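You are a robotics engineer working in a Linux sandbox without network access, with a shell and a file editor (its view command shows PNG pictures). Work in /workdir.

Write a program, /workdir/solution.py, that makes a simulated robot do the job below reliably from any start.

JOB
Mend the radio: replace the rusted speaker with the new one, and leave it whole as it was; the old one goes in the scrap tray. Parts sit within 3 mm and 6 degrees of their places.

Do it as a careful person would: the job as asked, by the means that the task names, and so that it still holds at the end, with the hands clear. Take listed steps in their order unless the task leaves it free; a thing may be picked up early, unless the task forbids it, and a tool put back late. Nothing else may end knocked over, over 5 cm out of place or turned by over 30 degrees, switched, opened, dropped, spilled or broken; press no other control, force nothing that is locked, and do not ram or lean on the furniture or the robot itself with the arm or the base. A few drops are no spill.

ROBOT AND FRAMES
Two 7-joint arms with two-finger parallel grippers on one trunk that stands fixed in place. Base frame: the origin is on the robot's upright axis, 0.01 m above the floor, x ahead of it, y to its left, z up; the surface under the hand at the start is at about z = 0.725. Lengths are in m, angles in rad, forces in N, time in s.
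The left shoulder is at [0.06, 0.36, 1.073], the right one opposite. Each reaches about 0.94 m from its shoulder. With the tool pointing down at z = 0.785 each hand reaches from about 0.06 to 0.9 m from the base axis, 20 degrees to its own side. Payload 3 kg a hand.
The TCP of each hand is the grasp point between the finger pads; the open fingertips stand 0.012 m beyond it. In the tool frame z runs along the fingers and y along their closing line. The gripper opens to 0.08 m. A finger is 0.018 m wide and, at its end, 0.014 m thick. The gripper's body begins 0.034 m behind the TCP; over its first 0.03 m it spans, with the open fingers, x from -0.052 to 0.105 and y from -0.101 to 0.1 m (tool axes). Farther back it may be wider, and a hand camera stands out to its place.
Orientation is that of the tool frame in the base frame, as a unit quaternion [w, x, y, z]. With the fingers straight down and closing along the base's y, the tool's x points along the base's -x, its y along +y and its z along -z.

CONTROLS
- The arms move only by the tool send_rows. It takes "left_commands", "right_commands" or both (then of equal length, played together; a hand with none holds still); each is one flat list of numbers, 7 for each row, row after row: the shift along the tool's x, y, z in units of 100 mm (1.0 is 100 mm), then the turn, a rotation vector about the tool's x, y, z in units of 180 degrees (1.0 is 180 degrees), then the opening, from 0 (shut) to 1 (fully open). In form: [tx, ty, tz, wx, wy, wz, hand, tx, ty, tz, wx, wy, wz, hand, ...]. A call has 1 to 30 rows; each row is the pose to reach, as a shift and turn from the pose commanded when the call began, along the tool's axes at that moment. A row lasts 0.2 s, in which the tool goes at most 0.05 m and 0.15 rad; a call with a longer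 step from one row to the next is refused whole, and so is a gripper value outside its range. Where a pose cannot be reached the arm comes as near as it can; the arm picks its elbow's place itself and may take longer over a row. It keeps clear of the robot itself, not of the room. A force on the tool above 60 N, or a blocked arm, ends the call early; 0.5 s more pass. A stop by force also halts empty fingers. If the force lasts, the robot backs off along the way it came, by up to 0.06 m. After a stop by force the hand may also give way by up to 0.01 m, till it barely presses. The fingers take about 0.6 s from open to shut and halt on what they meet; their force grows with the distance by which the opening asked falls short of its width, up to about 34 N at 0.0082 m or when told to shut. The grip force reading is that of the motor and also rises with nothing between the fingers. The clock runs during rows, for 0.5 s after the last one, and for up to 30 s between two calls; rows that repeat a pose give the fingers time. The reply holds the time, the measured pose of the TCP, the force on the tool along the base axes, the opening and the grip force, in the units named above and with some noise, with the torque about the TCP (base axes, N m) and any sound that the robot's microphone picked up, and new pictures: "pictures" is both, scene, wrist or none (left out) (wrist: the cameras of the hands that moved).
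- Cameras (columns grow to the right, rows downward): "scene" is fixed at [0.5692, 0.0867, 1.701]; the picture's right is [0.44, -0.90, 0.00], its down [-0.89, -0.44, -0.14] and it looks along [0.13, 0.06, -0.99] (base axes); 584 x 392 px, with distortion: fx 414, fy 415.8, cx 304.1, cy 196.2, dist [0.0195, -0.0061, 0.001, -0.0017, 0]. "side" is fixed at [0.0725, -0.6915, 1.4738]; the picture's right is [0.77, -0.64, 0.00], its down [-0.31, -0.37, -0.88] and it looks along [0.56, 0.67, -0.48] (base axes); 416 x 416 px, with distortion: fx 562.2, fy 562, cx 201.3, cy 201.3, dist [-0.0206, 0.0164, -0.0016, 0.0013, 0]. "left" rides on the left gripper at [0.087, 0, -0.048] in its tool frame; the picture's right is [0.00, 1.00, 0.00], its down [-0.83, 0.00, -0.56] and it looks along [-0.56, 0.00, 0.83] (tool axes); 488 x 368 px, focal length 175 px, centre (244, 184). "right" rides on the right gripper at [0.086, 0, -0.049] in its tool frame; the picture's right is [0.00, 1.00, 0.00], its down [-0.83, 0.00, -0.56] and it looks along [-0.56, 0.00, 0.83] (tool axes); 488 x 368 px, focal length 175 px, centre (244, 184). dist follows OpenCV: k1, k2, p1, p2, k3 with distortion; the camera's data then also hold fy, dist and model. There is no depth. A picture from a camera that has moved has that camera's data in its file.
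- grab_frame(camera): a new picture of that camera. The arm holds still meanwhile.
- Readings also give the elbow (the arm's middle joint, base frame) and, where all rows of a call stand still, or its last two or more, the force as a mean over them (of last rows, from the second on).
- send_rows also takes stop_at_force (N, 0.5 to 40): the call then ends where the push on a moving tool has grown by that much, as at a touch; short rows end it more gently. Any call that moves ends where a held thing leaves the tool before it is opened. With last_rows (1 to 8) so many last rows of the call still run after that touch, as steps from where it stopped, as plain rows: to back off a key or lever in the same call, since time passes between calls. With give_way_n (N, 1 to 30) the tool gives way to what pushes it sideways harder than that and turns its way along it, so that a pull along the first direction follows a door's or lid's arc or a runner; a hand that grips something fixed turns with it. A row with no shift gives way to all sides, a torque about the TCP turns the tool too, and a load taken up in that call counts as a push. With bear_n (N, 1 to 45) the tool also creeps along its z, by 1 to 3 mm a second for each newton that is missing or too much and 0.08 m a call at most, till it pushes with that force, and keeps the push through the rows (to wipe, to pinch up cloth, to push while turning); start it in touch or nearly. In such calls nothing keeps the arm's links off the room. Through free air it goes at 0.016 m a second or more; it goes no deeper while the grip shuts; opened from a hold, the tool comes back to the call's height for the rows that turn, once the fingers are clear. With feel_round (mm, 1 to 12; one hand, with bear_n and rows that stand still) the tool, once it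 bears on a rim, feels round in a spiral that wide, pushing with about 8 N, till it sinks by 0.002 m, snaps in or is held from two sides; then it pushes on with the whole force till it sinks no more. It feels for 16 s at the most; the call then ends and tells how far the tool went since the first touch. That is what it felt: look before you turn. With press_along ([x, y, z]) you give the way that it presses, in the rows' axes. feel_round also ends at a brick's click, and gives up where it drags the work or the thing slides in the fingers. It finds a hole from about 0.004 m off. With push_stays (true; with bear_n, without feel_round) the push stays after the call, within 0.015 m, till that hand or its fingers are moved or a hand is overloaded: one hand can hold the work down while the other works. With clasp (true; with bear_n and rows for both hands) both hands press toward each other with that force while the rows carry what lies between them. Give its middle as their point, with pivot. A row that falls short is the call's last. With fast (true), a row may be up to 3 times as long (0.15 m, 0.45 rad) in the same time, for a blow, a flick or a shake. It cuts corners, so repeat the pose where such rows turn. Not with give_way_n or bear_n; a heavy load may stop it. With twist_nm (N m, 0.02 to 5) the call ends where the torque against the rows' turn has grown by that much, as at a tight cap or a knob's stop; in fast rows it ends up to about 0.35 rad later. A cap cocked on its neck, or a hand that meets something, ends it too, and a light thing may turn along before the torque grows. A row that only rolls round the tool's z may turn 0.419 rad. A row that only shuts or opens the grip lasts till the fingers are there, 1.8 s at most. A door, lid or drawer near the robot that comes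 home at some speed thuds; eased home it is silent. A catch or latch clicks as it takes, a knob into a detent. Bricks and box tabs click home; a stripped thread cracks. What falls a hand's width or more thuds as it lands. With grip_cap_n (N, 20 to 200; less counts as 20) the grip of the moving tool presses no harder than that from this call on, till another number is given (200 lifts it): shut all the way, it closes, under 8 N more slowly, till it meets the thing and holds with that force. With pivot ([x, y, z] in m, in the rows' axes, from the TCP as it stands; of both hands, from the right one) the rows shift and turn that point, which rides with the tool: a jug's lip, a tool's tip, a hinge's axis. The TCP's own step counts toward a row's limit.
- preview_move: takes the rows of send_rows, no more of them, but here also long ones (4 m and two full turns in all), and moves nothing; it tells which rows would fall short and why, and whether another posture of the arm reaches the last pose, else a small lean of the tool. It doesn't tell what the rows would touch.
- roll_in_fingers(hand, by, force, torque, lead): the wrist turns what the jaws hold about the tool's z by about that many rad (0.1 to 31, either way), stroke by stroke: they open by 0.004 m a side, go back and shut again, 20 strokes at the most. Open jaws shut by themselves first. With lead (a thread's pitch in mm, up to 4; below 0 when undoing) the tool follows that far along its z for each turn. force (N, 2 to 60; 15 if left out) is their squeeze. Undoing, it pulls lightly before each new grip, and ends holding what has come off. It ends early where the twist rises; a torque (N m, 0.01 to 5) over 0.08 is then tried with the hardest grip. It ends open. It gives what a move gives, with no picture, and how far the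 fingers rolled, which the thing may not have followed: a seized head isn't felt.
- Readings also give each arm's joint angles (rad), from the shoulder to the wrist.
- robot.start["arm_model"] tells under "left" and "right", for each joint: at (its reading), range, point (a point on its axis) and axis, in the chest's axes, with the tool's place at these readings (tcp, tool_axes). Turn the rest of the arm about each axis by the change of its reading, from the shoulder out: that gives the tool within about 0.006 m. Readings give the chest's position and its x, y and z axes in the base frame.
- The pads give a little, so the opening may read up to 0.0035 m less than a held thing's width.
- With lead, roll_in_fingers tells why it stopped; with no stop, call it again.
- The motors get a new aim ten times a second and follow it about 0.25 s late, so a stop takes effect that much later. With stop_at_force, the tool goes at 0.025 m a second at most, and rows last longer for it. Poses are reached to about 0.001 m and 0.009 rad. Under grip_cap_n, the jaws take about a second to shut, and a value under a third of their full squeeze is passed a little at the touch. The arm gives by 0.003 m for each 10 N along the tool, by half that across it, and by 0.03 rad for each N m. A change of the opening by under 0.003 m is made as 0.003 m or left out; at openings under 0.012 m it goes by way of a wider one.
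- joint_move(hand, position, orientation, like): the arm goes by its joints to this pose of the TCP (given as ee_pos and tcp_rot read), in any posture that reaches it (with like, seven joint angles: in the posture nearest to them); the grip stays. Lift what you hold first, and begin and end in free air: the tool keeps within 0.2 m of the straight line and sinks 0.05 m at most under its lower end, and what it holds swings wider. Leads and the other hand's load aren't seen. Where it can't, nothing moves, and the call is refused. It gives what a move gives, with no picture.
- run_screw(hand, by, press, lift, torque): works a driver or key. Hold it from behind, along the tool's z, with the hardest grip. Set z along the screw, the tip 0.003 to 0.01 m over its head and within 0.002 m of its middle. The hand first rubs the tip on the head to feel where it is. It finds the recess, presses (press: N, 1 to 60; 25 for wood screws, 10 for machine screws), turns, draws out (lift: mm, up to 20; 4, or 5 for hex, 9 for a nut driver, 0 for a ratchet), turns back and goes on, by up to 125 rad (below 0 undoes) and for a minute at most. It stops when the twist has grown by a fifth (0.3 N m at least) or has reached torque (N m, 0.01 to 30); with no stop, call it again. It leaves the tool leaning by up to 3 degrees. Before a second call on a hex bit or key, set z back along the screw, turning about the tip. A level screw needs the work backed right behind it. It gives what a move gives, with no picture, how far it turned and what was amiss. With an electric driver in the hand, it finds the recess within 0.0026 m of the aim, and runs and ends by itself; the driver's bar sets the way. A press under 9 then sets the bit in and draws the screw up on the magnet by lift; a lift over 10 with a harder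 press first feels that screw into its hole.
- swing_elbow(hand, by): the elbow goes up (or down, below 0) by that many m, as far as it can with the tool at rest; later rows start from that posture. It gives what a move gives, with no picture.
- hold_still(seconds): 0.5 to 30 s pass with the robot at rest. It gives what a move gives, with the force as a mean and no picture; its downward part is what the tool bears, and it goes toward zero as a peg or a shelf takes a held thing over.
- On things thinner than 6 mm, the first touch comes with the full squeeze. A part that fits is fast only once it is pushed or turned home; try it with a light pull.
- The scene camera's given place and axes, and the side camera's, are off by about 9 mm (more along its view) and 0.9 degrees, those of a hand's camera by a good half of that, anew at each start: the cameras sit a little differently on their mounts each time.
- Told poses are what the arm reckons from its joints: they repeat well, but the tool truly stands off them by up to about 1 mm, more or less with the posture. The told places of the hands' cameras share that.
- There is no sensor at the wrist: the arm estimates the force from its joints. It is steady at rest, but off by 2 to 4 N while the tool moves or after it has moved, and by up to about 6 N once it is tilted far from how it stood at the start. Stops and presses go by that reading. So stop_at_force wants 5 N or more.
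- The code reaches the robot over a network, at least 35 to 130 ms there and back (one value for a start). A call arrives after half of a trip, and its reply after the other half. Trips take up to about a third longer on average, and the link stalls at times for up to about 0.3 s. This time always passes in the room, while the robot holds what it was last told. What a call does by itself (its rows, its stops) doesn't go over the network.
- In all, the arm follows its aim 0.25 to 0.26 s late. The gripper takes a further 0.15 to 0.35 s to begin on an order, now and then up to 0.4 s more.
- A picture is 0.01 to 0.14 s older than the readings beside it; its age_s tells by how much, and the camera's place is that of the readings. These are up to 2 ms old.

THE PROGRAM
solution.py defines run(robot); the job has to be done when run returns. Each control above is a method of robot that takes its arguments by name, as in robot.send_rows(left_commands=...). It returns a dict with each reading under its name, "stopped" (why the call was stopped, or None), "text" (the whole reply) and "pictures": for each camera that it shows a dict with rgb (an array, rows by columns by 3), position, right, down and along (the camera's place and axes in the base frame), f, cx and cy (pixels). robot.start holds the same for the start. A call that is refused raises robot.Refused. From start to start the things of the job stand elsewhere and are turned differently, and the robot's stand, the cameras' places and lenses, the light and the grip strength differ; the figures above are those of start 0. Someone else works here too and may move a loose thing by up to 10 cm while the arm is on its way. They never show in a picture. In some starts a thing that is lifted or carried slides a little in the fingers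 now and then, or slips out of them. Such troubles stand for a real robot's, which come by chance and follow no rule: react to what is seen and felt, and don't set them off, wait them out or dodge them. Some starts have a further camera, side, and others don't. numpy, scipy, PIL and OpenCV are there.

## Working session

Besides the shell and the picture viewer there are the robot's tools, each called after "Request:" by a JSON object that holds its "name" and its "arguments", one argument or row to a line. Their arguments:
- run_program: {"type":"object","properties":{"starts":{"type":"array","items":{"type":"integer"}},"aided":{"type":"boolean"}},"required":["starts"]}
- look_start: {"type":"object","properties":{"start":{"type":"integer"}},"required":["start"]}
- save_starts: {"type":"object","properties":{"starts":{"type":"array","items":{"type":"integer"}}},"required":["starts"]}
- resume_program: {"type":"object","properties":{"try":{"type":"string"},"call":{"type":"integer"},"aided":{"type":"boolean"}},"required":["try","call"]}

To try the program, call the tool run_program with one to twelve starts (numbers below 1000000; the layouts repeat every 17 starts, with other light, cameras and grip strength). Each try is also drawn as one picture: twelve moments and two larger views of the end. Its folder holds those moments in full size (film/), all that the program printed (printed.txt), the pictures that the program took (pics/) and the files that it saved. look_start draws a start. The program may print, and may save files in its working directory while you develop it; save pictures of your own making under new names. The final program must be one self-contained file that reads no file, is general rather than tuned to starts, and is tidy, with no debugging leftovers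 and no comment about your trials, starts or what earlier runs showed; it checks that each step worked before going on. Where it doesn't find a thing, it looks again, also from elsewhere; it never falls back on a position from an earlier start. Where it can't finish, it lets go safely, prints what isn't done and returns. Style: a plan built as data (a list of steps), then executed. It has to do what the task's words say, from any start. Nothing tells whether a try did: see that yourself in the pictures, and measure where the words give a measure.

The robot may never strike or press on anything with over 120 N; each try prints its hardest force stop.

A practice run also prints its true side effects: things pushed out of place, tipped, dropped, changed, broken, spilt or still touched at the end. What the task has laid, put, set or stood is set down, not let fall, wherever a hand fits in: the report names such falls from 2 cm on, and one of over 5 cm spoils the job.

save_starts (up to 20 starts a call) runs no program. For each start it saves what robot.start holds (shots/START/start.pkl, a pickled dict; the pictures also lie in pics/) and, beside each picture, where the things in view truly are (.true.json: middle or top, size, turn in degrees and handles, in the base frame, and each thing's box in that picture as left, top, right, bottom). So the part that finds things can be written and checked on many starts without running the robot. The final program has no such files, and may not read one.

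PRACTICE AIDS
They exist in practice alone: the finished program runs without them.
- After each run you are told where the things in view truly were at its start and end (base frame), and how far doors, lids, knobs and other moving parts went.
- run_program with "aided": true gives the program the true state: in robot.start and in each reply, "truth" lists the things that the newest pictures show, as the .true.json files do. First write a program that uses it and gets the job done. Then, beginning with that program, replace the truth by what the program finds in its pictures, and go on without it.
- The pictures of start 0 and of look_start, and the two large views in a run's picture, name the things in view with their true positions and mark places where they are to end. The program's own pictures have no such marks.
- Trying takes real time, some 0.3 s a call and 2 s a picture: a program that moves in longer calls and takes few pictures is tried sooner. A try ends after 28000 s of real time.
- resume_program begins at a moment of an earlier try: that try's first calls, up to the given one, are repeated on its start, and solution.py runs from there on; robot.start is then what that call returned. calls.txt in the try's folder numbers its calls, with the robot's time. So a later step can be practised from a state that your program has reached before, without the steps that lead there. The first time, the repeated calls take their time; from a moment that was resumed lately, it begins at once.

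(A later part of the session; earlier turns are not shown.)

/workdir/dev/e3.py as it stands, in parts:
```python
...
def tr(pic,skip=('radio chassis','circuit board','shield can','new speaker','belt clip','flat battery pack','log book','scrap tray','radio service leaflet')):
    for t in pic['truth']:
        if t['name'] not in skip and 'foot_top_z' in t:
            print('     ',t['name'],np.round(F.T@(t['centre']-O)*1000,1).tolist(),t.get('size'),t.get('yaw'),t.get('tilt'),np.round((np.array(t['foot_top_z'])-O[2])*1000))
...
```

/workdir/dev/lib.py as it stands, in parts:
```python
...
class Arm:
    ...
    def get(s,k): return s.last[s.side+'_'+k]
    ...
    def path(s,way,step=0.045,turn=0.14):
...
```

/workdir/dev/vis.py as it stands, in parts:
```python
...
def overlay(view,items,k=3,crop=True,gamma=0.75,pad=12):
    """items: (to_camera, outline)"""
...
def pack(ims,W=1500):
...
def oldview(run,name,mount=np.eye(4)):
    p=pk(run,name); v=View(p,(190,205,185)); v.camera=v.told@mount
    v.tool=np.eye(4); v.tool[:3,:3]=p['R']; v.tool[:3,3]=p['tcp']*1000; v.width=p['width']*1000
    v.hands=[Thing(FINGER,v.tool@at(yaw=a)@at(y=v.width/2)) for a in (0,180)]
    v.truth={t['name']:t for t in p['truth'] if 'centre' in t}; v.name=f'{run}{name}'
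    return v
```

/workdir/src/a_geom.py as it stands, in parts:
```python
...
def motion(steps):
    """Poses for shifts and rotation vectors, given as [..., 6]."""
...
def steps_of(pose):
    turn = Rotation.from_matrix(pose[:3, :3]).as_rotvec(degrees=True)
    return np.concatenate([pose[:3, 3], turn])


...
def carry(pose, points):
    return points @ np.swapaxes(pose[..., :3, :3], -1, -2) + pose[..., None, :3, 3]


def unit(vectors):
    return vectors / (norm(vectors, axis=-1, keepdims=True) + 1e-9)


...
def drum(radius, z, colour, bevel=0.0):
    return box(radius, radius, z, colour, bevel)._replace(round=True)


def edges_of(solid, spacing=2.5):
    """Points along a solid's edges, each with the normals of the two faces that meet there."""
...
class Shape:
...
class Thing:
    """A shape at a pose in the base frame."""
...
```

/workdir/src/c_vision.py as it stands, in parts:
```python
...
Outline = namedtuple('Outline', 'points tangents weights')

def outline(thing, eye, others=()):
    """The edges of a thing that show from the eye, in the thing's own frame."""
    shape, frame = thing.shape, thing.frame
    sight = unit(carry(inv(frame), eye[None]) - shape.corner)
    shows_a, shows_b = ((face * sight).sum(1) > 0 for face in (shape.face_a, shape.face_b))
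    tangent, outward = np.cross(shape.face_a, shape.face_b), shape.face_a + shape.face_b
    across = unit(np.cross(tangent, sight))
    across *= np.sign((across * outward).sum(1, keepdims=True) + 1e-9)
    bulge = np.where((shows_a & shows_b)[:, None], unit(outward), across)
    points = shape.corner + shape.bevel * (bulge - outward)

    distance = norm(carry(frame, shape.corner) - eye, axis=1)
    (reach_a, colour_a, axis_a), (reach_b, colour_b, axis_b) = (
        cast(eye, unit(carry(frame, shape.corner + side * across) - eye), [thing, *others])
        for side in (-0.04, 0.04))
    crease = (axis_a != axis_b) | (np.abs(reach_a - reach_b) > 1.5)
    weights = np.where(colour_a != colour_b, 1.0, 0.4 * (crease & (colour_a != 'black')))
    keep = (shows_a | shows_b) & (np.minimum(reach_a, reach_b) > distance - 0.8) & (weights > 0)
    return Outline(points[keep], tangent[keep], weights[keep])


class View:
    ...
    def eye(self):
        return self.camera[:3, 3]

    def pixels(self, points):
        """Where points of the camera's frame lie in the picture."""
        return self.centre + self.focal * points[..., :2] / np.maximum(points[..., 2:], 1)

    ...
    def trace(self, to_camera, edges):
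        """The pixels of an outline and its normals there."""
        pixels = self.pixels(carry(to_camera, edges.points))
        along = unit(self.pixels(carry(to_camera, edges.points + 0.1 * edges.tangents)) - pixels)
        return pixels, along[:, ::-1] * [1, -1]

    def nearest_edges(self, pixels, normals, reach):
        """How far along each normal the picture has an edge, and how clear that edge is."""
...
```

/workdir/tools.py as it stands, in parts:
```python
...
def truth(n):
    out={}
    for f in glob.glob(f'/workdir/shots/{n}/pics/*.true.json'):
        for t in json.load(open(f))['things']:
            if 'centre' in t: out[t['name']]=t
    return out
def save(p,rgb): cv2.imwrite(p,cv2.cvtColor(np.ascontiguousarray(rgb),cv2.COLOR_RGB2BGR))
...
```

View /workdir/tmp/a.png

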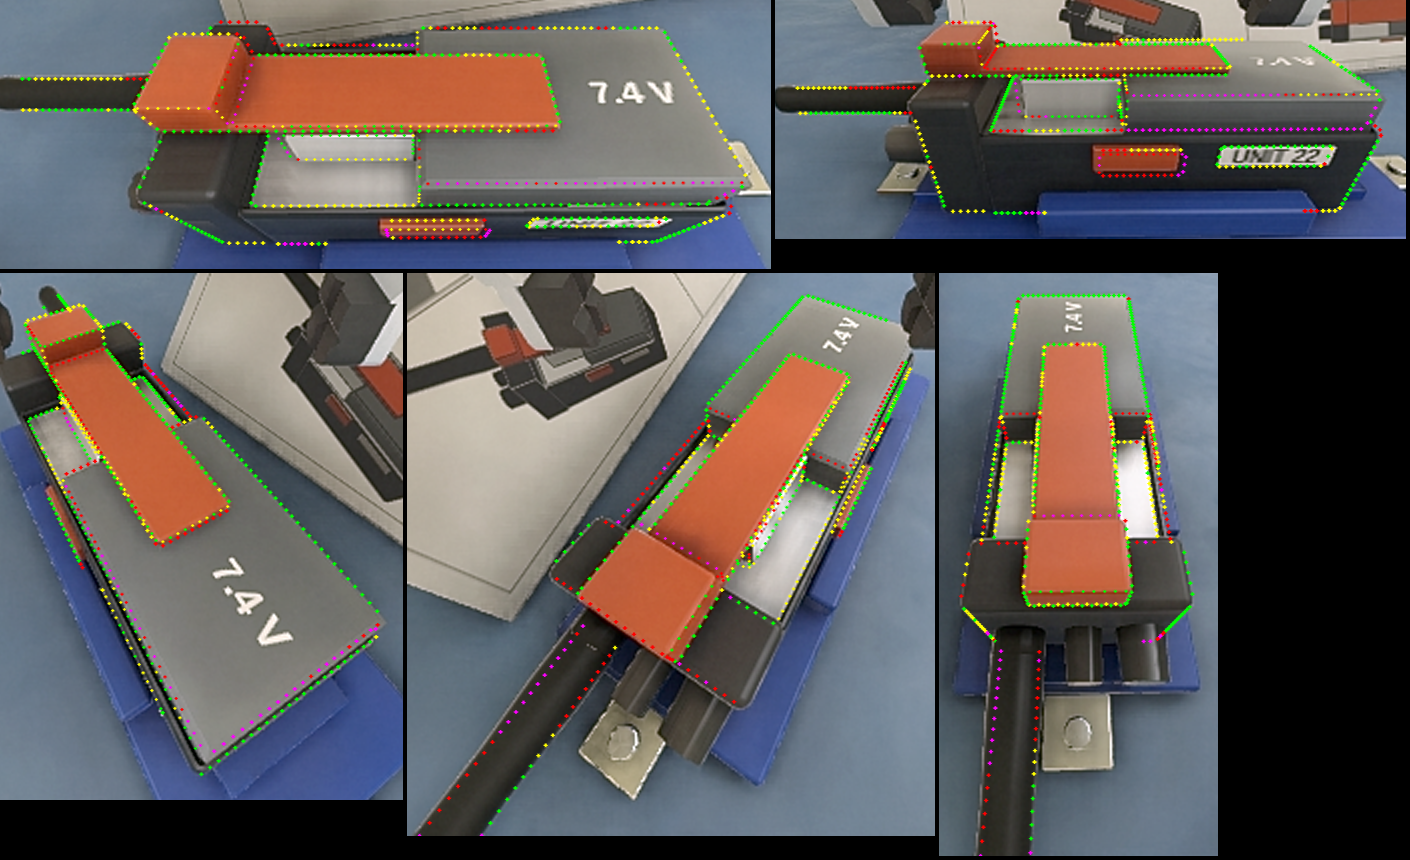

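```bash
cd /workdir; cat > dev/dims.py <<'EOF'
from vis import *
import inspect,re
D0=dict(hx=32.1,hy=71.6,hi=29.7,hj=69.3,hz=39,hb=0.6,kx=32.1,k0=71.6,k1=91,kz=52,kb=2.5,px=6,p0=76,p1=85,pz=59,
 ax=18,az=26,ar=7,a1=178,bx=35,b0=-1,b1=29,bl=22.5,bh=33,bb=0.8,dx=18,d0=17,d1=52,dz=7,l0=-56,l1=-16,ll=24,lh=33,
 cx=13.1,c0=-21,c1=71.5,c2=91,cz=3,cZ=12.3,cb=0.6,cX=13.1,cB=0.8,
 tx=28.65,ty=43.5,tz=17.3,tb=1.5,
 sx=29,sy=68.5,sz=3,sb=0.5,sX=14.2,s0=20,s1=59,sZ=19.8,sB=1.5,
 nx=14,ny=17.5,nz=11,nb=0.3,
 gx=28.5,gy=60,gX=20.5,gY=68,gz=2,gb=0.3,ux=11,uy=13.8,uz=11,ub=1,
 rr=20.5,rz=3,rR=14.9,rZ=10,ri=11.5,
 vr=20.5,vz=4,vR=10.75,vZ=13,vb=0.5,
 ox=45,o0=-105,o1=105,oz=8,oa=33,ob=44,oy=47,oh=15,oe=24,of=-83,og=-72.5,oi=92,oj=103,ok=9)
def shapes(D):
    globals().update({'_'+k:v for k,v in D.items()})
    S={}
    S['housing']=[box(_hx,_hy,(0,3),'black',_hb),box((-_hx,-_hi),_hy,(0,_hz),'black',_hb),box((_hi,_hx),_hy,(0,_hz),'black',_hb),
      box(_hx,(-_hy,-_hj),(0,_hz),'black',_hb),box(_hx,(_hj,_hy),(0,_hz),'black',_hb),box(_kx,(_k0,_k1),(0,_kz),'black',_kb),
      box(_px,(_p0,_p1),(_kz,_pz),'black',.6),box((_ax-_ar,_ax+_ar),(_k1-8,_a1),(_az-_ar,_az+_ar),'black',_ar-.1),
      box((-_bx,-_hx+1),(_b0,_b1),(_bl,_bh),'orange',_bb),box(_dx,(_d0,_d1),(3,_dz),'silver',.4),box((-_hx-.1,-_hx),(_l0,_l1),(_ll,_lh),'silver')]
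    S['housing'][0]=box(_hi,_hj,(0,3),'black')
    S['clip']=[box(_cx,(_c0,_c1),(0,_cz),'orange',_cb),box(_cX,(_c1,_c2),(0,_cZ),'orange',_cB)]
    S['battery']=[box(_tx,_ty,(0,_tz),'grey',_tb)]
    S['chassis']=[box(_sx,_sy,(0,_sz),'silver',_sb),box(_sX,(_s0,_s1),(1,_sZ),'silver',_sB)]
    S['can']=[box(_nx,_ny,(0,_nz),'brass',_nb)]
    S['board']=[box(_gx,_gy,(0,_gz),'green',_gb),box(_gX,_gY,(0,_gz),'green',_gb),box(_ux,_uy,(1,_uz),'grey',_ub)]
    S['ring']=[drum(_rr,(0,_rz),'silver',.3),drum(_rR,(_rz,_rZ),'silver',.3),drum(_ri,(_rZ-1,_rZ+.05),'any')]
    for n,c in (('new','silver'),('old','rust')): S[n]=[drum(_vr,(0,_vz),c,_vb),drum(_vR,(_vz,_vZ),c,_vb)]
    S['holder']=[box(_ox,(_o0,_o1),(-_oz,0),'blue',1),box((-_ob,-_oa),_oy,(0,_oh),'blue',1),box((_oa,_ob),_oy,(0,_oh),'blue',1),box(_oe,(_of,_og),(0,_ok),'blue',1),box(_oe,(_oi,_oj),(0,_ok),'blue',1)]
    return S
src=open('/workdir/src/c_vision.py').read()
s=src[src.index('def outline'):]; s=s[:s.index('\n\n\n')].replace('def outline','def outline2')
s=re.sub(r'return (Outline.*)',r'return \1, keep, bulge-outward',s); exec(s)
def bundle(groups,D,mounts,fixed=(),iters=(4,3,2,2,1.5,1.5),prior={},viewsig=0.25,verbose=True):
    """groups: dict(views, things={key:[shape name,pose,parent key or None,spread6]}, scale); view.mk = mount key"""
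    D=dict(D); Dp=dict(D); keys=[k for k in D if k not in fixed]
    Dp.update({k:v[0] for k,v in prior.items()})
    for g in groups:
        for v in g['views']: v.off=getattr(v,'off',np.zeros(3))
    for reach in iters:
        S=shapes(D); SH={n:Shape(*s) for n,s in S.items()}
        own={n:np.concatenate([[i]*len(list(edges_of(s))) for i,s in enumerate(ss)]).astype(int) for n,ss in S.items()}
        arr=lambda ss:(np.array([s.low for s in ss]),np.array([s.high for s in ss]),np.array([s.bevel for s in ss]))
        dS={n:{} for n in S}
        for k in keys:
            S2=shapes({**D,k:D[k]+0.01})
            for n in S:
                d=[(b-a)*100 for a,b in zip(arr(S[n]),arr(S2[n]))]
                if any(np.abs(x).max()>1e-6 for x in d): dS[n][k]=d
        col={k:i for i,k in enumerate(keys)}; sig=[prior[k][1] if k in prior else (0.4 if k[1] in 'bB' and k[0]!='o' else 2.) for k in keys]; cur=[D[k]-Dp[k] for k in keys]
        def alloc(key,s,c=None):
            if key not in col: col[key]=len(sig); sig.extend(np.maximum(s,1e-4)); cur.extend(np.zeros(len(s)) if c is None else c)
            return col[key]
        blocks=[]; shown=[]
        for gi,g in enumerate(groups):
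            T=g['things']; sc=g['scale'][0] if 'scale' in g else 1.
            def world(k,pert=None,d=None):
                n,p,par,sp=T[k]
                if pert==k: p=p@motion(d)
                if par: p=p.copy(); p[:3,3]*=sc
                return world(par,pert,d)@p if par else p
            TH={k:Thing(SH[T[k][0]],world(k),sc) for k in T}
            for v in g['views']:
                v.camera=at(*v.off)@v.told@mounts[v.mk]; v.items=[]
                for k,t in TH.items():
                    if k in g.get('skip',()): continue
                    e,keep,bv=outline2(t,v.eye,[o for o in TH.values() if o is not t]+v.hands)
                    if len(e.points)<3: continue
                    fr=inv(v.camera)@t.frame; px,nr=v.trace(fr,e); gap,cl=v.nearest_edges(px,nr,reach); w=cl*e.weights
                    v.items.append((fr,e))
                    J={}
                    dv=lambda f2,P=e.points:((v.pixels(carry(f2,P))-px)*nr).sum(1)*100
                    E=np.eye(6)*0.01; Sc=np.diag([sc]*3+[1])
                    c=alloc(('m',v.mk),[5,5,5,1,1,1])
                    for j in range(6): J[c+j]=dv(inv(motion(E[j]))@fr)
                    c=alloc(('v',id(v)),[viewsig/6]*3,v.off)
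                    for j in range(3): J[c+j]=dv(inv(motion(E[j])@v.camera)@t.frame)
                    kk=k
                    while kk:
                        c=alloc(('t',id(T[kk])),T[kk][3])
                        for j in range(6):
                            if T[kk][3][j]: J[c+j]=dv(inv(v.camera)@world(k,kk,E[j])@Sc)
                        root=kk; kk=T[kk][2]
                    if 'scale' in g:
                        c=alloc(('s',id(g['scale'])),[g['scale'][1]]); R=world(root)
                        J[c]=dv(inv(v.camera)@R@np.diag([1+1e-4/sc]*3+[1])@inv(R)@t.frame)*100
                    n=T[k][0]; sh=SH[n]; o=own[n][keep]; rnd=np.array([s.round for s in S[n]])[o]
                    for key,(dl,dh,db) in dS[n].items():
                        dP=db[o,None]*bv[keep]
                        for j,N in enumerate((sh.face_a[keep],sh.face_b[keep])):
                            lin=np.abs(N)*np.where(N>0,dh[o],dl[o])
                            dP=dP+(np.where(rnd[:,None],N*dh[o,:1],lin) if j==0 else lin)
                        J[col[key]]=dv(fr,e.points+0.01*dP)
                    blocks.append((np.array(list(J)),np.array(list(J.values())).T,gap,w))
        sig=np.array(sig);cur=np.array(cur);x=np.zeros(len(sig))
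        for _ in range(3):
            H=np.diag(1/sig**2); b=-cur/sig**2; tot=[0,0]
            for c,J,gap,w in blocks:
                r=gap-J@x[c]; tr=w/(1+(r/(0.5*reach))**2)**2
                H[np.ix_(c,c)]+=J.T*tr@J; b[c]+=J.T@(tr*gap); tot[0]+=tr@r**2; tot[1]+=tr.sum()
            x=np.linalg.solve(H,b)
        if verbose: print('reach',reach,'rms %.3f'%np.sqrt(tot[0]/tot[1]),'n %.0f'%tot[1])
        for k in keys: D[k]+=x[col[k]]
        for k in keys:
            if k[1] in 'bB' and k[0]!='o': D[k]=max(D[k],0)
        done=set()
        for g in groups:
            for k,t in g['things'].items():
                if ('t',id(t)) in col and id(t) not in done: c=col['t',id(t)]; t[1]=t[1]@motion(x[c:c+6]); done.add(id(t))
            if 'scale' in g and id(g['scale']) not in done and ('s',id(g['scale'])) in col: g['scale'][0]+=x[col['s',id(g['scale'])]]; done.add(id(g['scale']))
            for v in g['views']:
                if ('v',id(v)) in col and id(v) not in done: c=col['v',id(v)]; v.off=v.off+x[c:c+3]; done.add(id(v))
        for m in mounts:
            if ('m',m) in col: c=col['m',m]; mounts[m]=mounts[m]@motion(x[c:c+6])
    sd=np.sqrt(np.diag(inv(H)))
    if verbose: print('  '.join('%s=%.2f(%.2f)'%(k,D[k],sd[col[k]]) for k in keys if sd[col[k]]<0.95*sig[col[k]]))
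    return D
EOF
python3 -c "
import sys; sys.path.insert(0,'dev')
from vis import *
for r,n in [(10,'A1'),(12,'B1'),(14,'C1'),(16,'D1'),(16,'E1'),(17,'G1'),(21,'H1'),(21,'I1'),(21,'K1'),(20,'U1'),(20,'V1'),(16,'pcb_parked'),(10,'clip_parked'),(14,'chas_parked')]:
    v=oldview(r,n); print(r,n,[(k[-9:],[int(round(c*1000)) for c in t['centre'][:2]],int(t['foot_top_z'][0]*1000+.5),t['yaw']+90) for k,t in v.truth.items() if 'foot_top_z' in t and k not in('log book','radio service leaflet','scrap tray')])
"
```

```text
10 A1 [('w speaker', [680, -20], 733, -35.0), ('o chassis', [633, 149], 765, -3.0), ('tery pack', [632, 125], 768, -3.0), ('belt clip', [782, 548], 733, -2.0), ('o housing', [635, 203], 733, -3.0)]
12 B1 [('w speaker', [680, -20], 733, -35.0), ('o chassis', [635, 149], 765, -3.0), ('tery pack', [597, -33], 733, -3.0), ('belt clip', [782, 548], 733, -2.0), ('o housing', [637, 203], 733, -3.0)]
14 C1 [('w speaker', [680, -20], 733, -35.0), ('uit board', [636, 151], 750, -2.0), ('hield can', [636, 151], 752, -2.0), ('o chassis', [626, 604], 733, -3.0), ('tery pack', [597, -33], 733, -3.0), ('belt clip', [782, 548], 733, -2.0), ('o housing', [637, 204], 733, -2.0)]
16 D1 [('w speaker', [680, -20], 733, -35.0), ('uit board', [636, 152], 750, -2.0), ('hield can', [597, 384], 733, -2.0), ('o chassis', [626, 604], 733, -3.0), ('tery pack', [597, -33], 733, -3.0), ('belt clip', [782, 548], 733, -2.0), ('o housing', [637, 204], 733, -2.0)]
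16 E1 [('w speaker', [680, -20], 733, -35.0), (' retainer', [635, 121], 740, -2.0), ('uit board', [724, 719], 733, -2.0), ('hield can', [597, 384], 733, -2.0), ('o chassis', [626, 604], 733, -3.0), ('tery pack', [597, -33], 733, -3.0), ('belt clip', [782, 548], 733, -2.0), ('d speaker', [635, 121], 736, -2.0), ('o housing', [637, 205], 733, -2.0)]
17 G1 [('w speaker', [680, -20], 733, -35.0), (' retainer', [634, 121], 740, -3.0), ('uit board', [724, 719], 733, -2.0), ('hield can', [597, 384], 733, -2.0), ('o chassis', [626, 604], 733, -3.0), ('tery pack', [597, -33], 733, -3.0), ('belt clip', [782, 548], 733, -2.0), ('d speaker', [634, 121], 736, -3.0), ('o housing', [637, 205], 733, -3.0)]
21 H1 [('w speaker', [680, -20], 733, -35.0), (' retainer', [695, 449], 737, -2.0), ('uit board', [724, 719], 733, -2.0), ('hield can', [597, 384], 733, -2.0), ('o chassis', [626, 604], 733, -3.0), ('tery pack', [597, -33], 733, -3.0), ('belt clip', [782, 548], 733, -2.0), ('d speaker', [608, 453], 733, -2.0), ('o housing', [638, 203], 733, -2.0)]
21 I1 [('w speaker', [680, -20], 733, -35.0), (' retainer', [695, 449], 737, -2.0), ('uit board', [724, 719], 733, -2.0), ('hield can', [597, 384], 733, -2.0), ('o chassis', [626, 604], 733, -3.0), ('tery pack', [597, -33], 733, -3.0), ('belt clip', [782, 548], 733, -2.0), ('d speaker', [608, 453], 733, -2.0), ('o housing', [638, 203], 733, -2.0)]
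21 K1 [('w speaker', [680, -20], 733, -35.0), (' retainer', [695, 449], 737, -2.0), ('uit board', [724, 719], 733, -2.0), ('hield can', [597, 384], 733, -2.0), ('o chassis', [626, 604], 733, -3.0), ('tery pack', [597, -33], 733, -3.0), ('belt clip', [782, 548], 733, -2.0), ('d speaker', [608, 453], 733, -2.0), ('o housing', [638, 203], 733, -2.0)]
20 U1 [('w speaker', [680, -20], 733, -35.0), ('o chassis', [636, 151], 766, -2.0), ('tery pack', [597, -33], 733, -3.0), ('belt clip', [782, 548], 733, -2.0), ('o housing', [637, 204], 733, -2.0)]
20 V1 [('w speaker', [680, -20], 733, -35.0), ('o chassis', [638, 150], 765, -2.0), ('tery pack', [597, -33], 733, -3.0), ('belt clip', [782, 548], 733, -2.0), ('o housing', [639, 203], 733, -2.0)]
16 pcb_parked [('w speaker', [680, -20], 733, -35.0), ('uit board', [724, 719], 733, -2.0), ('hield can', [597, 384], 733, -2.0), ('o chassis', [626, 604], 733, -3.0), ('tery pack', [597, -33], 733, -3.0), ('belt clip', [782, 548], 733, -2.0)]
10 clip_parked [('w speaker', [680, -20], 733, -35.0), ('o chassis', [633, 149], 765, -3.0), ('tery pack', [632, 125], 768, -3.0), ('belt clip', [782, 548], 733, -2.0), ('o housing', [635, 203], 733, -3.0)]
14 chas_parked [('w speaker', [680, -20], 733, -35.0), ('o chassis', [626, 604], 733, -3.0), ('tery pack', [597, -33], 733, -3.0), ('belt clip', [782, 548], 733, -2.0)]
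```

```bash
cd /workdir; cat > dev/f2.py <<'EOF'
from dims import *
FL=[3,3,1,0,0,2]; IN=[.5,.5,.3,0,0,.3]; RO=[1,1,.3,0,0,0]
def hs(x,y,yaw=-2.5,z=733.3): return ['housing',at(x,y,z,yaw),None,FL]
P=dict(clip=lambda:['clip',at(z=52),'h',IN],battery=lambda:['battery',at(y=-24.7,z=34.7),'h',IN],chassis=lambda:['chassis',at(z=31.7),'h',IN],
 can=lambda:['can',at(z=19),'h',IN],board=lambda:['board',at(z=17),'h',IN],ring=lambda:['ring',at(y=-31,z=7),'h',RO],old=lambda:['old',at(y=-31,z=3),'h',RO])
def G(run,names,h,*parts,**extra):
    return dict(views=[oldview(run,n) for n in names.split()],things={**({'h':h} if h else {}),**{p:P[p]() for p in parts},**extra})
holder=['holder',at(783,222.6,741.5,-2.9),None,FL]
T=lambda n,x,y,yaw=-2.5,z=733.3:[n,at(x,y,z,yaw),None,FL if n not in('ring','old','new') else [3,3,1,0,0,0]]
new=T('new',680,-20); can=T('can',597,384); old=T('old',608,453); ring=T('ring',695,449,z=737.3); ch=T('chassis',626,604,-3); bt=T('battery',597,-33,-3); cl=T('clip',780.5,513); bd=T('board',724,719)
groups=[G(3,'v0 v1 v2 v3 v4 v5 v6 v7',hs(783,222.6,-2.9,741.5),'clip','battery','chassis',holder=holder),
 G(4,'B0 B1 B2',None,holder=holder),
 G(10,'A0 A1 A2',hs(633,149,-3),'battery','chassis'),G(12,'B0 B1 B2',hs(635,149,-3),'chassis'),
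 G(14,'C0 C1 C2',hs(635.5,151),'can','board'),G(16,'D0 D1 D2',hs(635.5,151.5),'board'),G(16,'E0 E1 E2',hs(635.5,151.8),'ring','old'),
 G(21,'H0 H1 H2',hs(636.3,149.8),new=new,bt=bt,holder=holder),G(21,'I0 I1 I2 J0 J1 J2',None,can=can,old=old,ring=ring,ch=ch),G(21,'K0 K1 K2',None,new=new,bt=bt),
 G(10,'clip_parked',None,cl=cl),G(16,'pcb_parked',None,bd=bd),G(14,'chas_parked',None,ch=ch),G(16,'can_parked',None,can=can)]
for g in groups:
    for v in g['views']: v.mk='L'
mounts={'L':motion([1.4,3.54,4.16,.16,-.43,.07])}
D=bundle(groups,D0,mounts,fixed=('hi','hj'),iters=(5,4,3,3,2,2,1.5,1.5),prior=dict(hx=(32.1,.3),c2=(91,.05)))
print(steps_of(mounts['L']))
for g in groups:
    print({k:np.round(steps_of(t[1])[[0,1,2,5]],2).tolist() for k,t in g['things'].items()}, np.abs([v.off for v in g['views']]).max())
pickle.dump((D,mounts),open('tmp/D.pkl','wb'))
V=lambda g,i:groups[g]['views'][i]
save('tmp/a.png',pack([overlay(v,v.items,2) for v in [V(0,7),V(1,1),V(2,2),V(3,1),V(4,2),V(5,1),V(6,2),V(7,1)]]))
save('tmp/b.png',pack([overlay(v,v.items,2) for v in [V(8,0),V(8,2),V(9,2),V(10,0),V(11,0),V(12,0),V(13,0)]]))
EOF
time python3 dev/f2.py
```

```text
reach 5 rms 0.577 n 15742
reach 4 rms 0.466 n 16051
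reach 3 rms 0.394 n 15562
reach 3 rms 0.398 n 15696
reach 2 rms 0.325 n 14447
reach 2 rms 0.319 n 14579
reach 1.5 rms 0.280 n 13342
reach 1.5 rms 0.278 n 13287
hx=30.17(0.04)  hy=71.12(0.17)  hz=37.79(0.15)  hb=0.55(0.18)  kx=31.62(0.06)  k0=69.71(0.18)  k1=91.32(0.17)  kz=52.64(0.15)  kb=3.22(0.23)  px=6.20(1.23)  p1=84.97(1.24)  pz=59.43(1.10)  ax=18.33(0.08)  az=27.70(0.16)  ar=6.11(0.04)  bx=34.12(0.08)  b0=-0.13(0.20)  b1=29.98(0.21)  bl=25.49(0.26)  bh=35.17(0.21)  bb=0.56(0.31)  dx=19.85(0.10)  d0=18.77(0.20)  d1=56.02(0.20)  dz=9.63(0.28)  l0=-57.88(0.27)  l1=-15.94(0.21)  ll=21.78(0.26)  lh=31.59(0.19)  cx=13.01(0.07)  c0=-20.28(0.17)  c1=70.84(0.19)  cz=2.67(0.20)  cZ=11.49(0.19)  cb=0.48(0.27)  cX=13.12(0.08)  cB=1.02(0.28)  tx=28.86(0.06)  ty=43.78(0.07)  tz=14.82(0.19)  tb=1.12(0.22)  sx=29.15(0.05)  sy=68.75(0.07)  sz=0.41(0.16)  sb=0.56(0.19)  sX=14.14(0.09)  s0=20.12(0.13)  s1=57.01(0.14)  sZ=17.32(0.18)  sB=1.34(0.30)  nx=13.83(0.08)  ny=16.88(0.09)  nz=10.74(0.32)  nb=0.00(0.29)  gx=28.30(0.10)  gy=60.83(0.17)  gX=22.32(0.14)  gY=68.01(0.13)  gz=2.23(0.30)  gb=0.13(0.36)  ux=11.16(0.14)  uy=14.29(0.13)  uz=10.77(0.33)  ub=0.84(0.37)  rr=20.34(0.05)  rz=0.77(0.25)  rR=15.05(0.06)  rZ=8.55(0.19)  ri=11.73(0.05)  vr=20.25(0.05)  vz=0.26(0.22)  vR=11.10(0.09)  vZ=8.63(0.24)  vb=0.25(0.21)  ox=45.29(0.05)  o0=-107.36(0.13)  o1=107.39(0.13)  oz=7.29(0.14)  oa=32.77(0.08)  ob=44.48(0.05)  oy=50.35(0.11)  oh=14.24(0.12)  oe=25.27(0.15)  of=-84.48(0.17)  og=-72.48(0.16)  oi=92.40(0.18)  oj=104.73(0.17)  ok=6.39(0.17)
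[ 0.33  3.06  6.3   0.13 -0.02 -0.15]
{'h': [782.74, 222.44, 739.69, -2.7], 'clip': [0.48, -0.14, 53.2, 0.18], 'battery': [0.57, -24.74, 36.63, 0.26], 'chassis': [0.69, -0.26, 34.92, 0.26], 'holder': [783.25, 222.0, 739.69, -2.45]} 0.06942680223634373
{'holder': [783.25, 222.0, 739.69, -2.45]} 0.03425848898825855
{'h': [632.54, 149.37, 731.66, -2.9], 'battery': [0.59, -25.02, 36.34, 0.26], 'chassis': [0.61, -0.49, 35.33, 0.31]} 0.047626865582868876
{'h': [634.12, 149.22, 731.41, -3.12], 'chassis': [0.51, -0.21, 35.13, 0.22]} 0.0385733836201151
{'h': [635.06, 150.28, 731.5, -2.47], 'can': [0.07, 0.11, 19.89, 0.33], 'board': [0.09, -0.08, 17.47, 0.29]} 0.024835398439227153
{'h': [635.29, 150.34, 731.46, -2.49], 'board': [0.13, 0.81, 17.26, 0.23]} 0.01585454778156818
{'h': [635.35, 152.04, 731.39, -2.6], 'ring': [0.31, -31.38, 8.54, 0.0], 'old': [0.67, -32.92, 4.1, 0.0]} 0.03757748130738479
{'h': [636.2, 149.36, 731.4, -2.17], 'new': [679.36, -20.07, 736.28, -2.5], 'bt': [596.39, -33.75, 733.31, -2.97], 'holder': [783.25, 222.0, 739.69, -2.45]} 0.060166719067964815
{'can': [596.35, 383.27, 732.72, -2.32], 'old': [607.91, 451.96, 736.36, -2.5], 'ring': [694.87, 448.3, 737.18, -2.5], 'ch': [625.3, 603.02, 735.35, -2.6]} 0.04767804863479587
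{'new': [679.36, -20.07, 736.28, -2.5], 'bt': [596.39, -33.75, 733.31, -2.97]} 0.02509253337139218
{'cl': [780.57, 511.42, 732.52, -2.48]} 7.706736769667383e-05
{'bd': [723.59, 718.28, 731.31, -2.39]} 4.484512591213372e-05
{'ch': [625.3, 603.02, 735.35, -2.6]} 0.022528187785813863
{'can': [596.35, 383.27, 732.72, -2.32]} 0.006624880692541207
real	0m6.719s
user	0m7.607s
sys	0m0.236s
```

View /workdir/tmp/a.png

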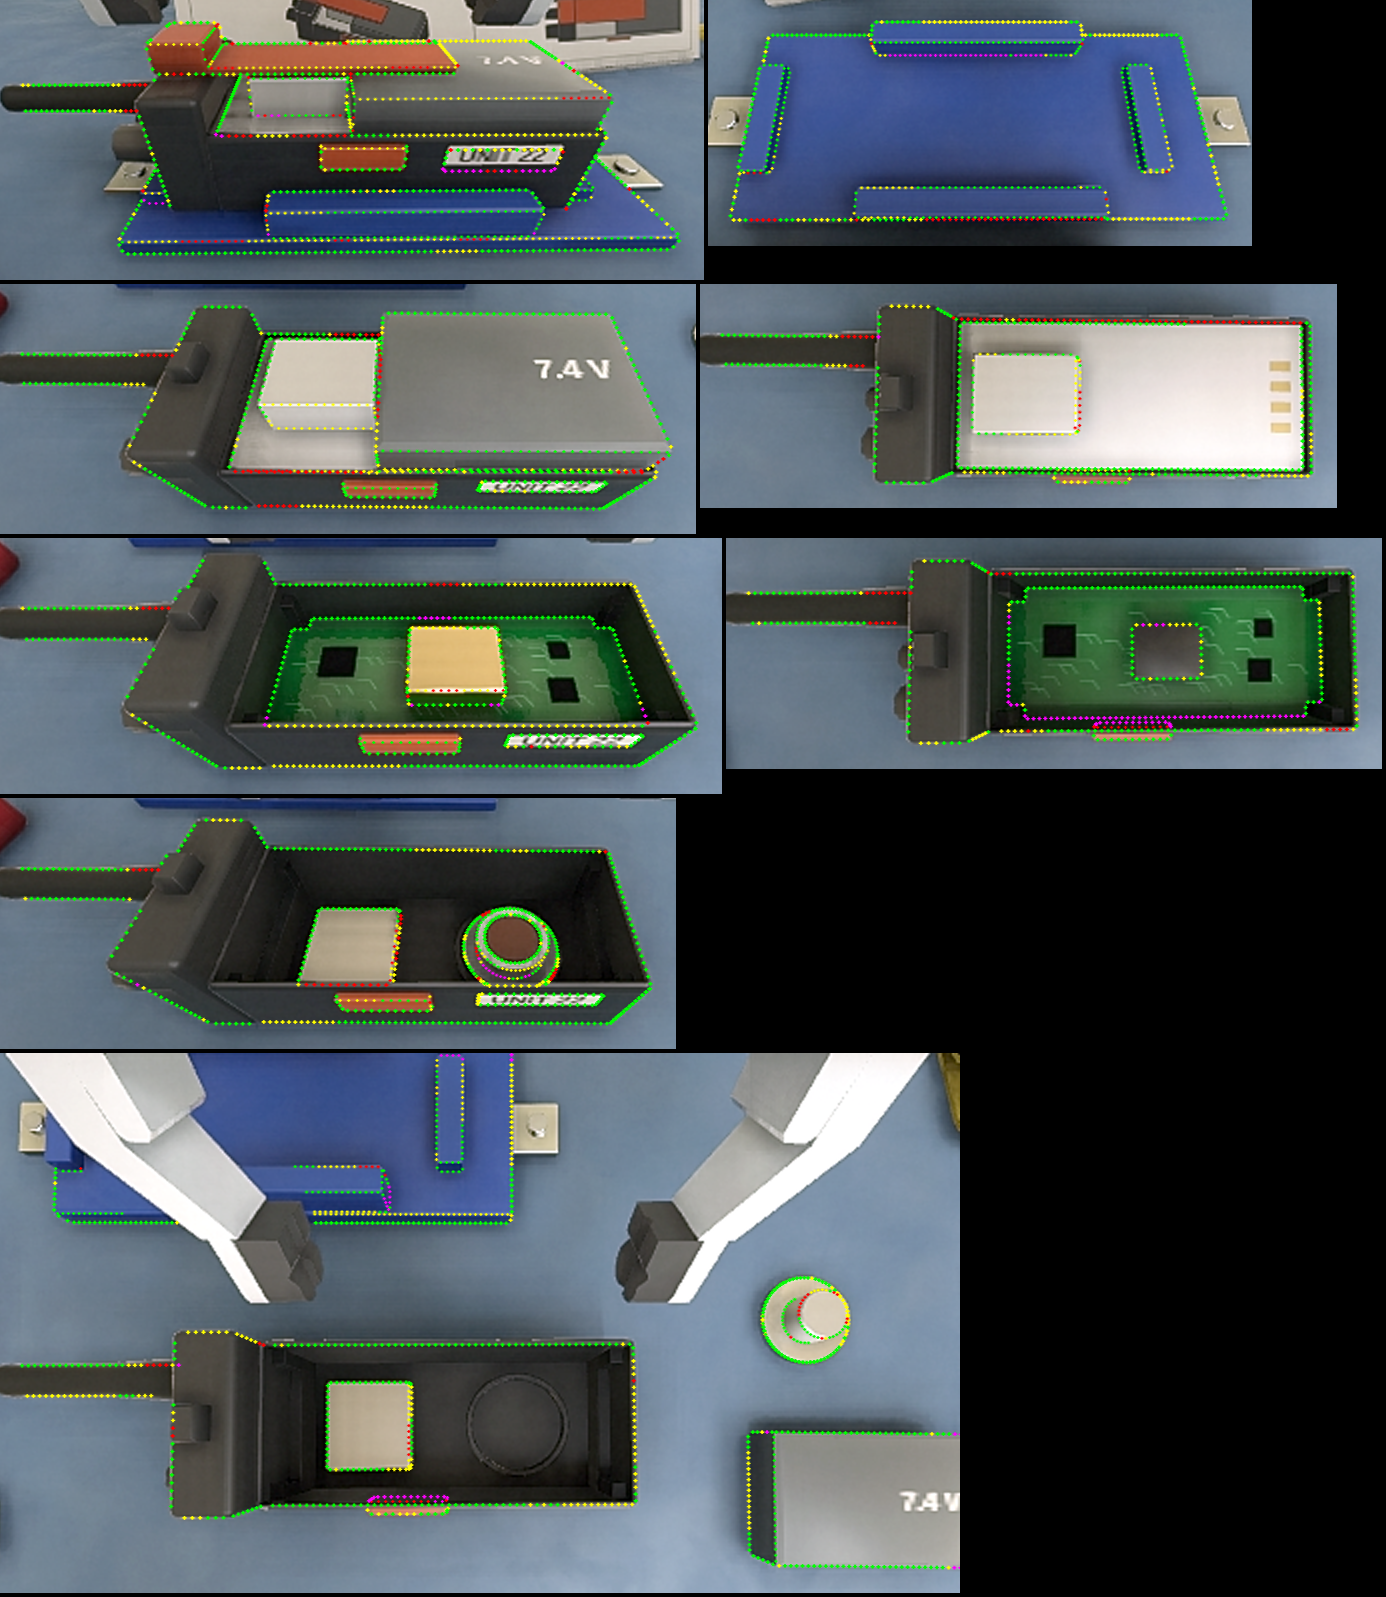

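View /workdir/tmp/b.png

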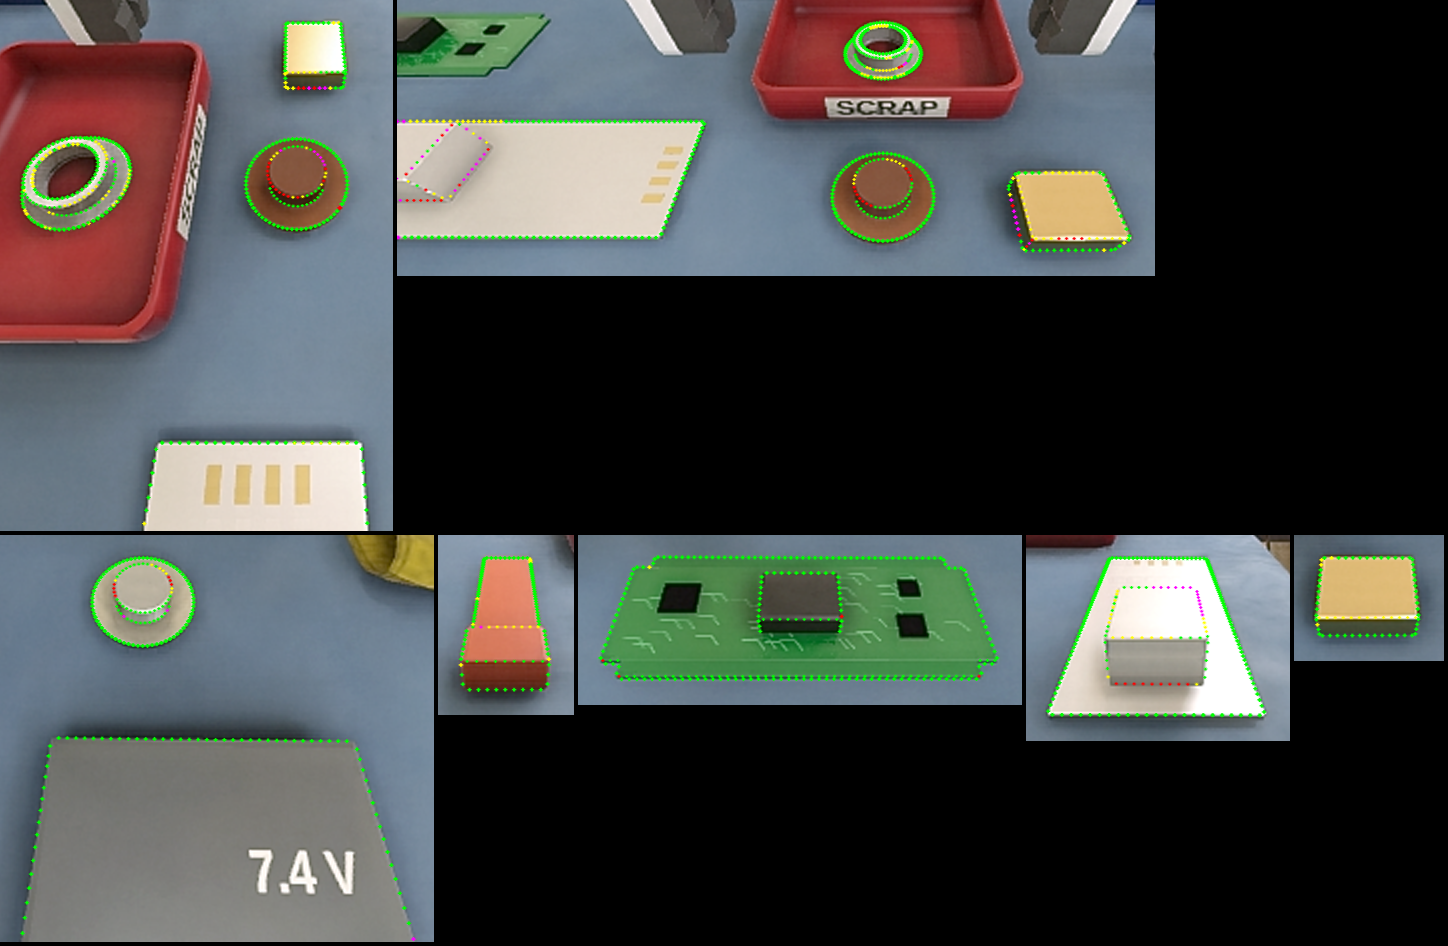

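```bash
cd /workdir; cat > dev/f3.py <<'EOF'
from vis import *
names=[(21,'K1'),(21,'K2'),(21,'H1'),(21,'J1'),(21,'I0'),(21,'spk_parked'),(16,'can_parked'),(16,'pcb_parked'),(14,'chas_parked'),(10,'clip_parked'),(16,'D1'),(16,'E0')]
views=[oldview(*n) for n in names]
nom=np.mean([steps_of(inv(v.tool)@v.told) for v in views],0); print('nominal',nom,[v.width for v in views]); nom=motion(nom)
def segs(d):
    a,b,c,e,f,g,h,i=d
    return [((9,10+a,-10),(9,10+a,10.5)),((9,14+b,-10),(9,14+b,10.5)),((9,2,12),(9,13,12)),((-9,1.5,-12+c),(-9,8,-12+c)),((-7,9+e,-12+c),(7,9+e,-12+c)),
      ((9,18+f,-13.5),(9,30+g,-24)),((-9,11+h,-14.5),(-9,21+i,-24))]
def ol(d):
    P=[];T=[]
    for a,b in segs(d):
        P+=list(np.linspace(a,b,12)); T+=[unit(np.subtract(b,a))]*12
    return Outline(np.array(P),np.array(T),np.ones(len(P)))
from scipy.optimize import least_squares
x=np.r_[0.9,3.3,5,0.14,-.2,0,np.zeros(8)]
def frames(x): return [(v,inv(nom@motion(x[:6]))@at(yaw=0)@np.diag([1,s,1,1])@at(y=v.width/2)) for v in views for s in (1,-1)]
for reach in (6,5,4,3,2,1.5,1.5):
    e=ol(x[6:]); tg=[]
    for v,f in frames(x):
        p,n=v.trace(f,e); g,c=v.nearest_edges(p,n,reach); tg.append((p+g[:,None]*n,n,c))
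    def res(x):
        e=ol(x[6:])
        return np.concatenate([((v.trace(f,e)[0]-p)*n).sum(1)*c for (v,f),(p,n,c) in zip(frames(x),tg)]+[(x[3:4]-.14)*300])
    r=least_squares(res,x,loss='cauchy',f_scale=reach/3); x=r.x; print(x,np.median(abs(r.fun)))
print(np.sqrt(np.diag(inv(r.jac.T@r.jac)))*.2)
e=ol(x[6:]); F=frames(x)
save('tmp/a.png',pack([overlay(F[i][0],[(F[i][1],e)],5) for i in (0,1,12,13)]))
EOF
python3 dev/f3.py
```

```text
nominal [ 86.71  -1.06 -48.08 -26.82 -26.88  87.1 ] [79.60000000000001, 79.60000000000001, 79.60000000000001, 79.60000000000001, 79.60000000000001, 36.4, 50.0, 46.199999999999996, 45.199999999999996, 45.199999999999996, 79.9, 79.9]
[ 0.38  1.76  7.74  0.14 -0.01 -0.11 -0.73  0.2   3.52  0.08  5.98  0.27  3.99 -0.4 ] 0.19916161715558656
[ 0.76  1.64  7.69  0.14 -0.21 -0.02 -0.66  0.31  3.71 -0.22  4.41 -0.84  2.21  0.42] 0.15961670113339888
[ 0.54  1.7   7.91  0.14 -0.1  -0.06 -0.77  0.17  3.81 -0.52  4.44 -1.69  2.31 -0.2 ] 0.1405827864614068
[ 0.5   1.7   7.91  0.14 -0.07 -0.05 -0.78  0.15  3.8  -0.69  4.52 -1.96  2.34 -0.7 ] 0.12470831711458527
[ 0.45  1.66  7.74  0.14 -0.04 -0.06 -0.72  0.23  3.7  -0.84  4.56 -1.84  2.57 -1.96] 0.09234314218575417
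[ 0.5   1.67  7.73  0.14 -0.05 -0.04 -0.72  0.22  3.66 -0.93  4.49 -1.7   2.64 -2.34] 0.08511827044134694
[ 0.46  1.7   7.8   0.14 -0.03 -0.04 -0.76  0.18  3.67 -1.    4.39 -1.54  2.64 -2.49] 0.08998191731426923
[0.05 0.02 0.05 0.   0.03 0.01 0.03 0.03 0.02 0.04 0.03 0.04 0.02 0.06]
```

```bash
cd /workdir; python3 - <<'EOF'
s=open('dev/f3.py').read()
a=s.index('    return [((9,10+a'); b=s.index('def ol')
s=s[:a]+'''    return [((9,9.3+a,-9.5),(9,9.3+a,7.5)),((9,14.2+b,-9.5),(9,14.2+b,7.5)),((9,2,9),(9,13,9)),((-9,1.5,-11.3+c),(-9,7,-11.3+c)),((-7,8+e,-11.3+c),(7,8+e,-11.3+c)),
      ((9,19+f,-13.5),(9,30+g,-24)),((-9,12+h,-14.5),(-9,23+i,-24))]
'''+s[b:]
s=s.replace('0.9,3.3,5,0.14,-.2,0','0.46,3.4,5.3,0.14,0,0')
open('dev/f3.py','w').write(s)
EOF
python3 dev/f3.py | tail -3
```

```text
[ 0.49  3.41  5.45  0.14 -0.07 -0.06 -0.1  -0.06  0.04 -0.64  1.25 -2.94  0.03 -6.02] 0.12839546185403733
[ 0.47  3.42  5.45  0.14 -0.06 -0.06 -0.11 -0.07  0.03 -0.71  1.23 -2.94  0.03 -6.03] 0.12587407917858284
[0.05 0.02 0.04 0.   0.02 0.01 0.02 0.03 0.02 0.04 0.03 0.03 0.02 0.03]
```

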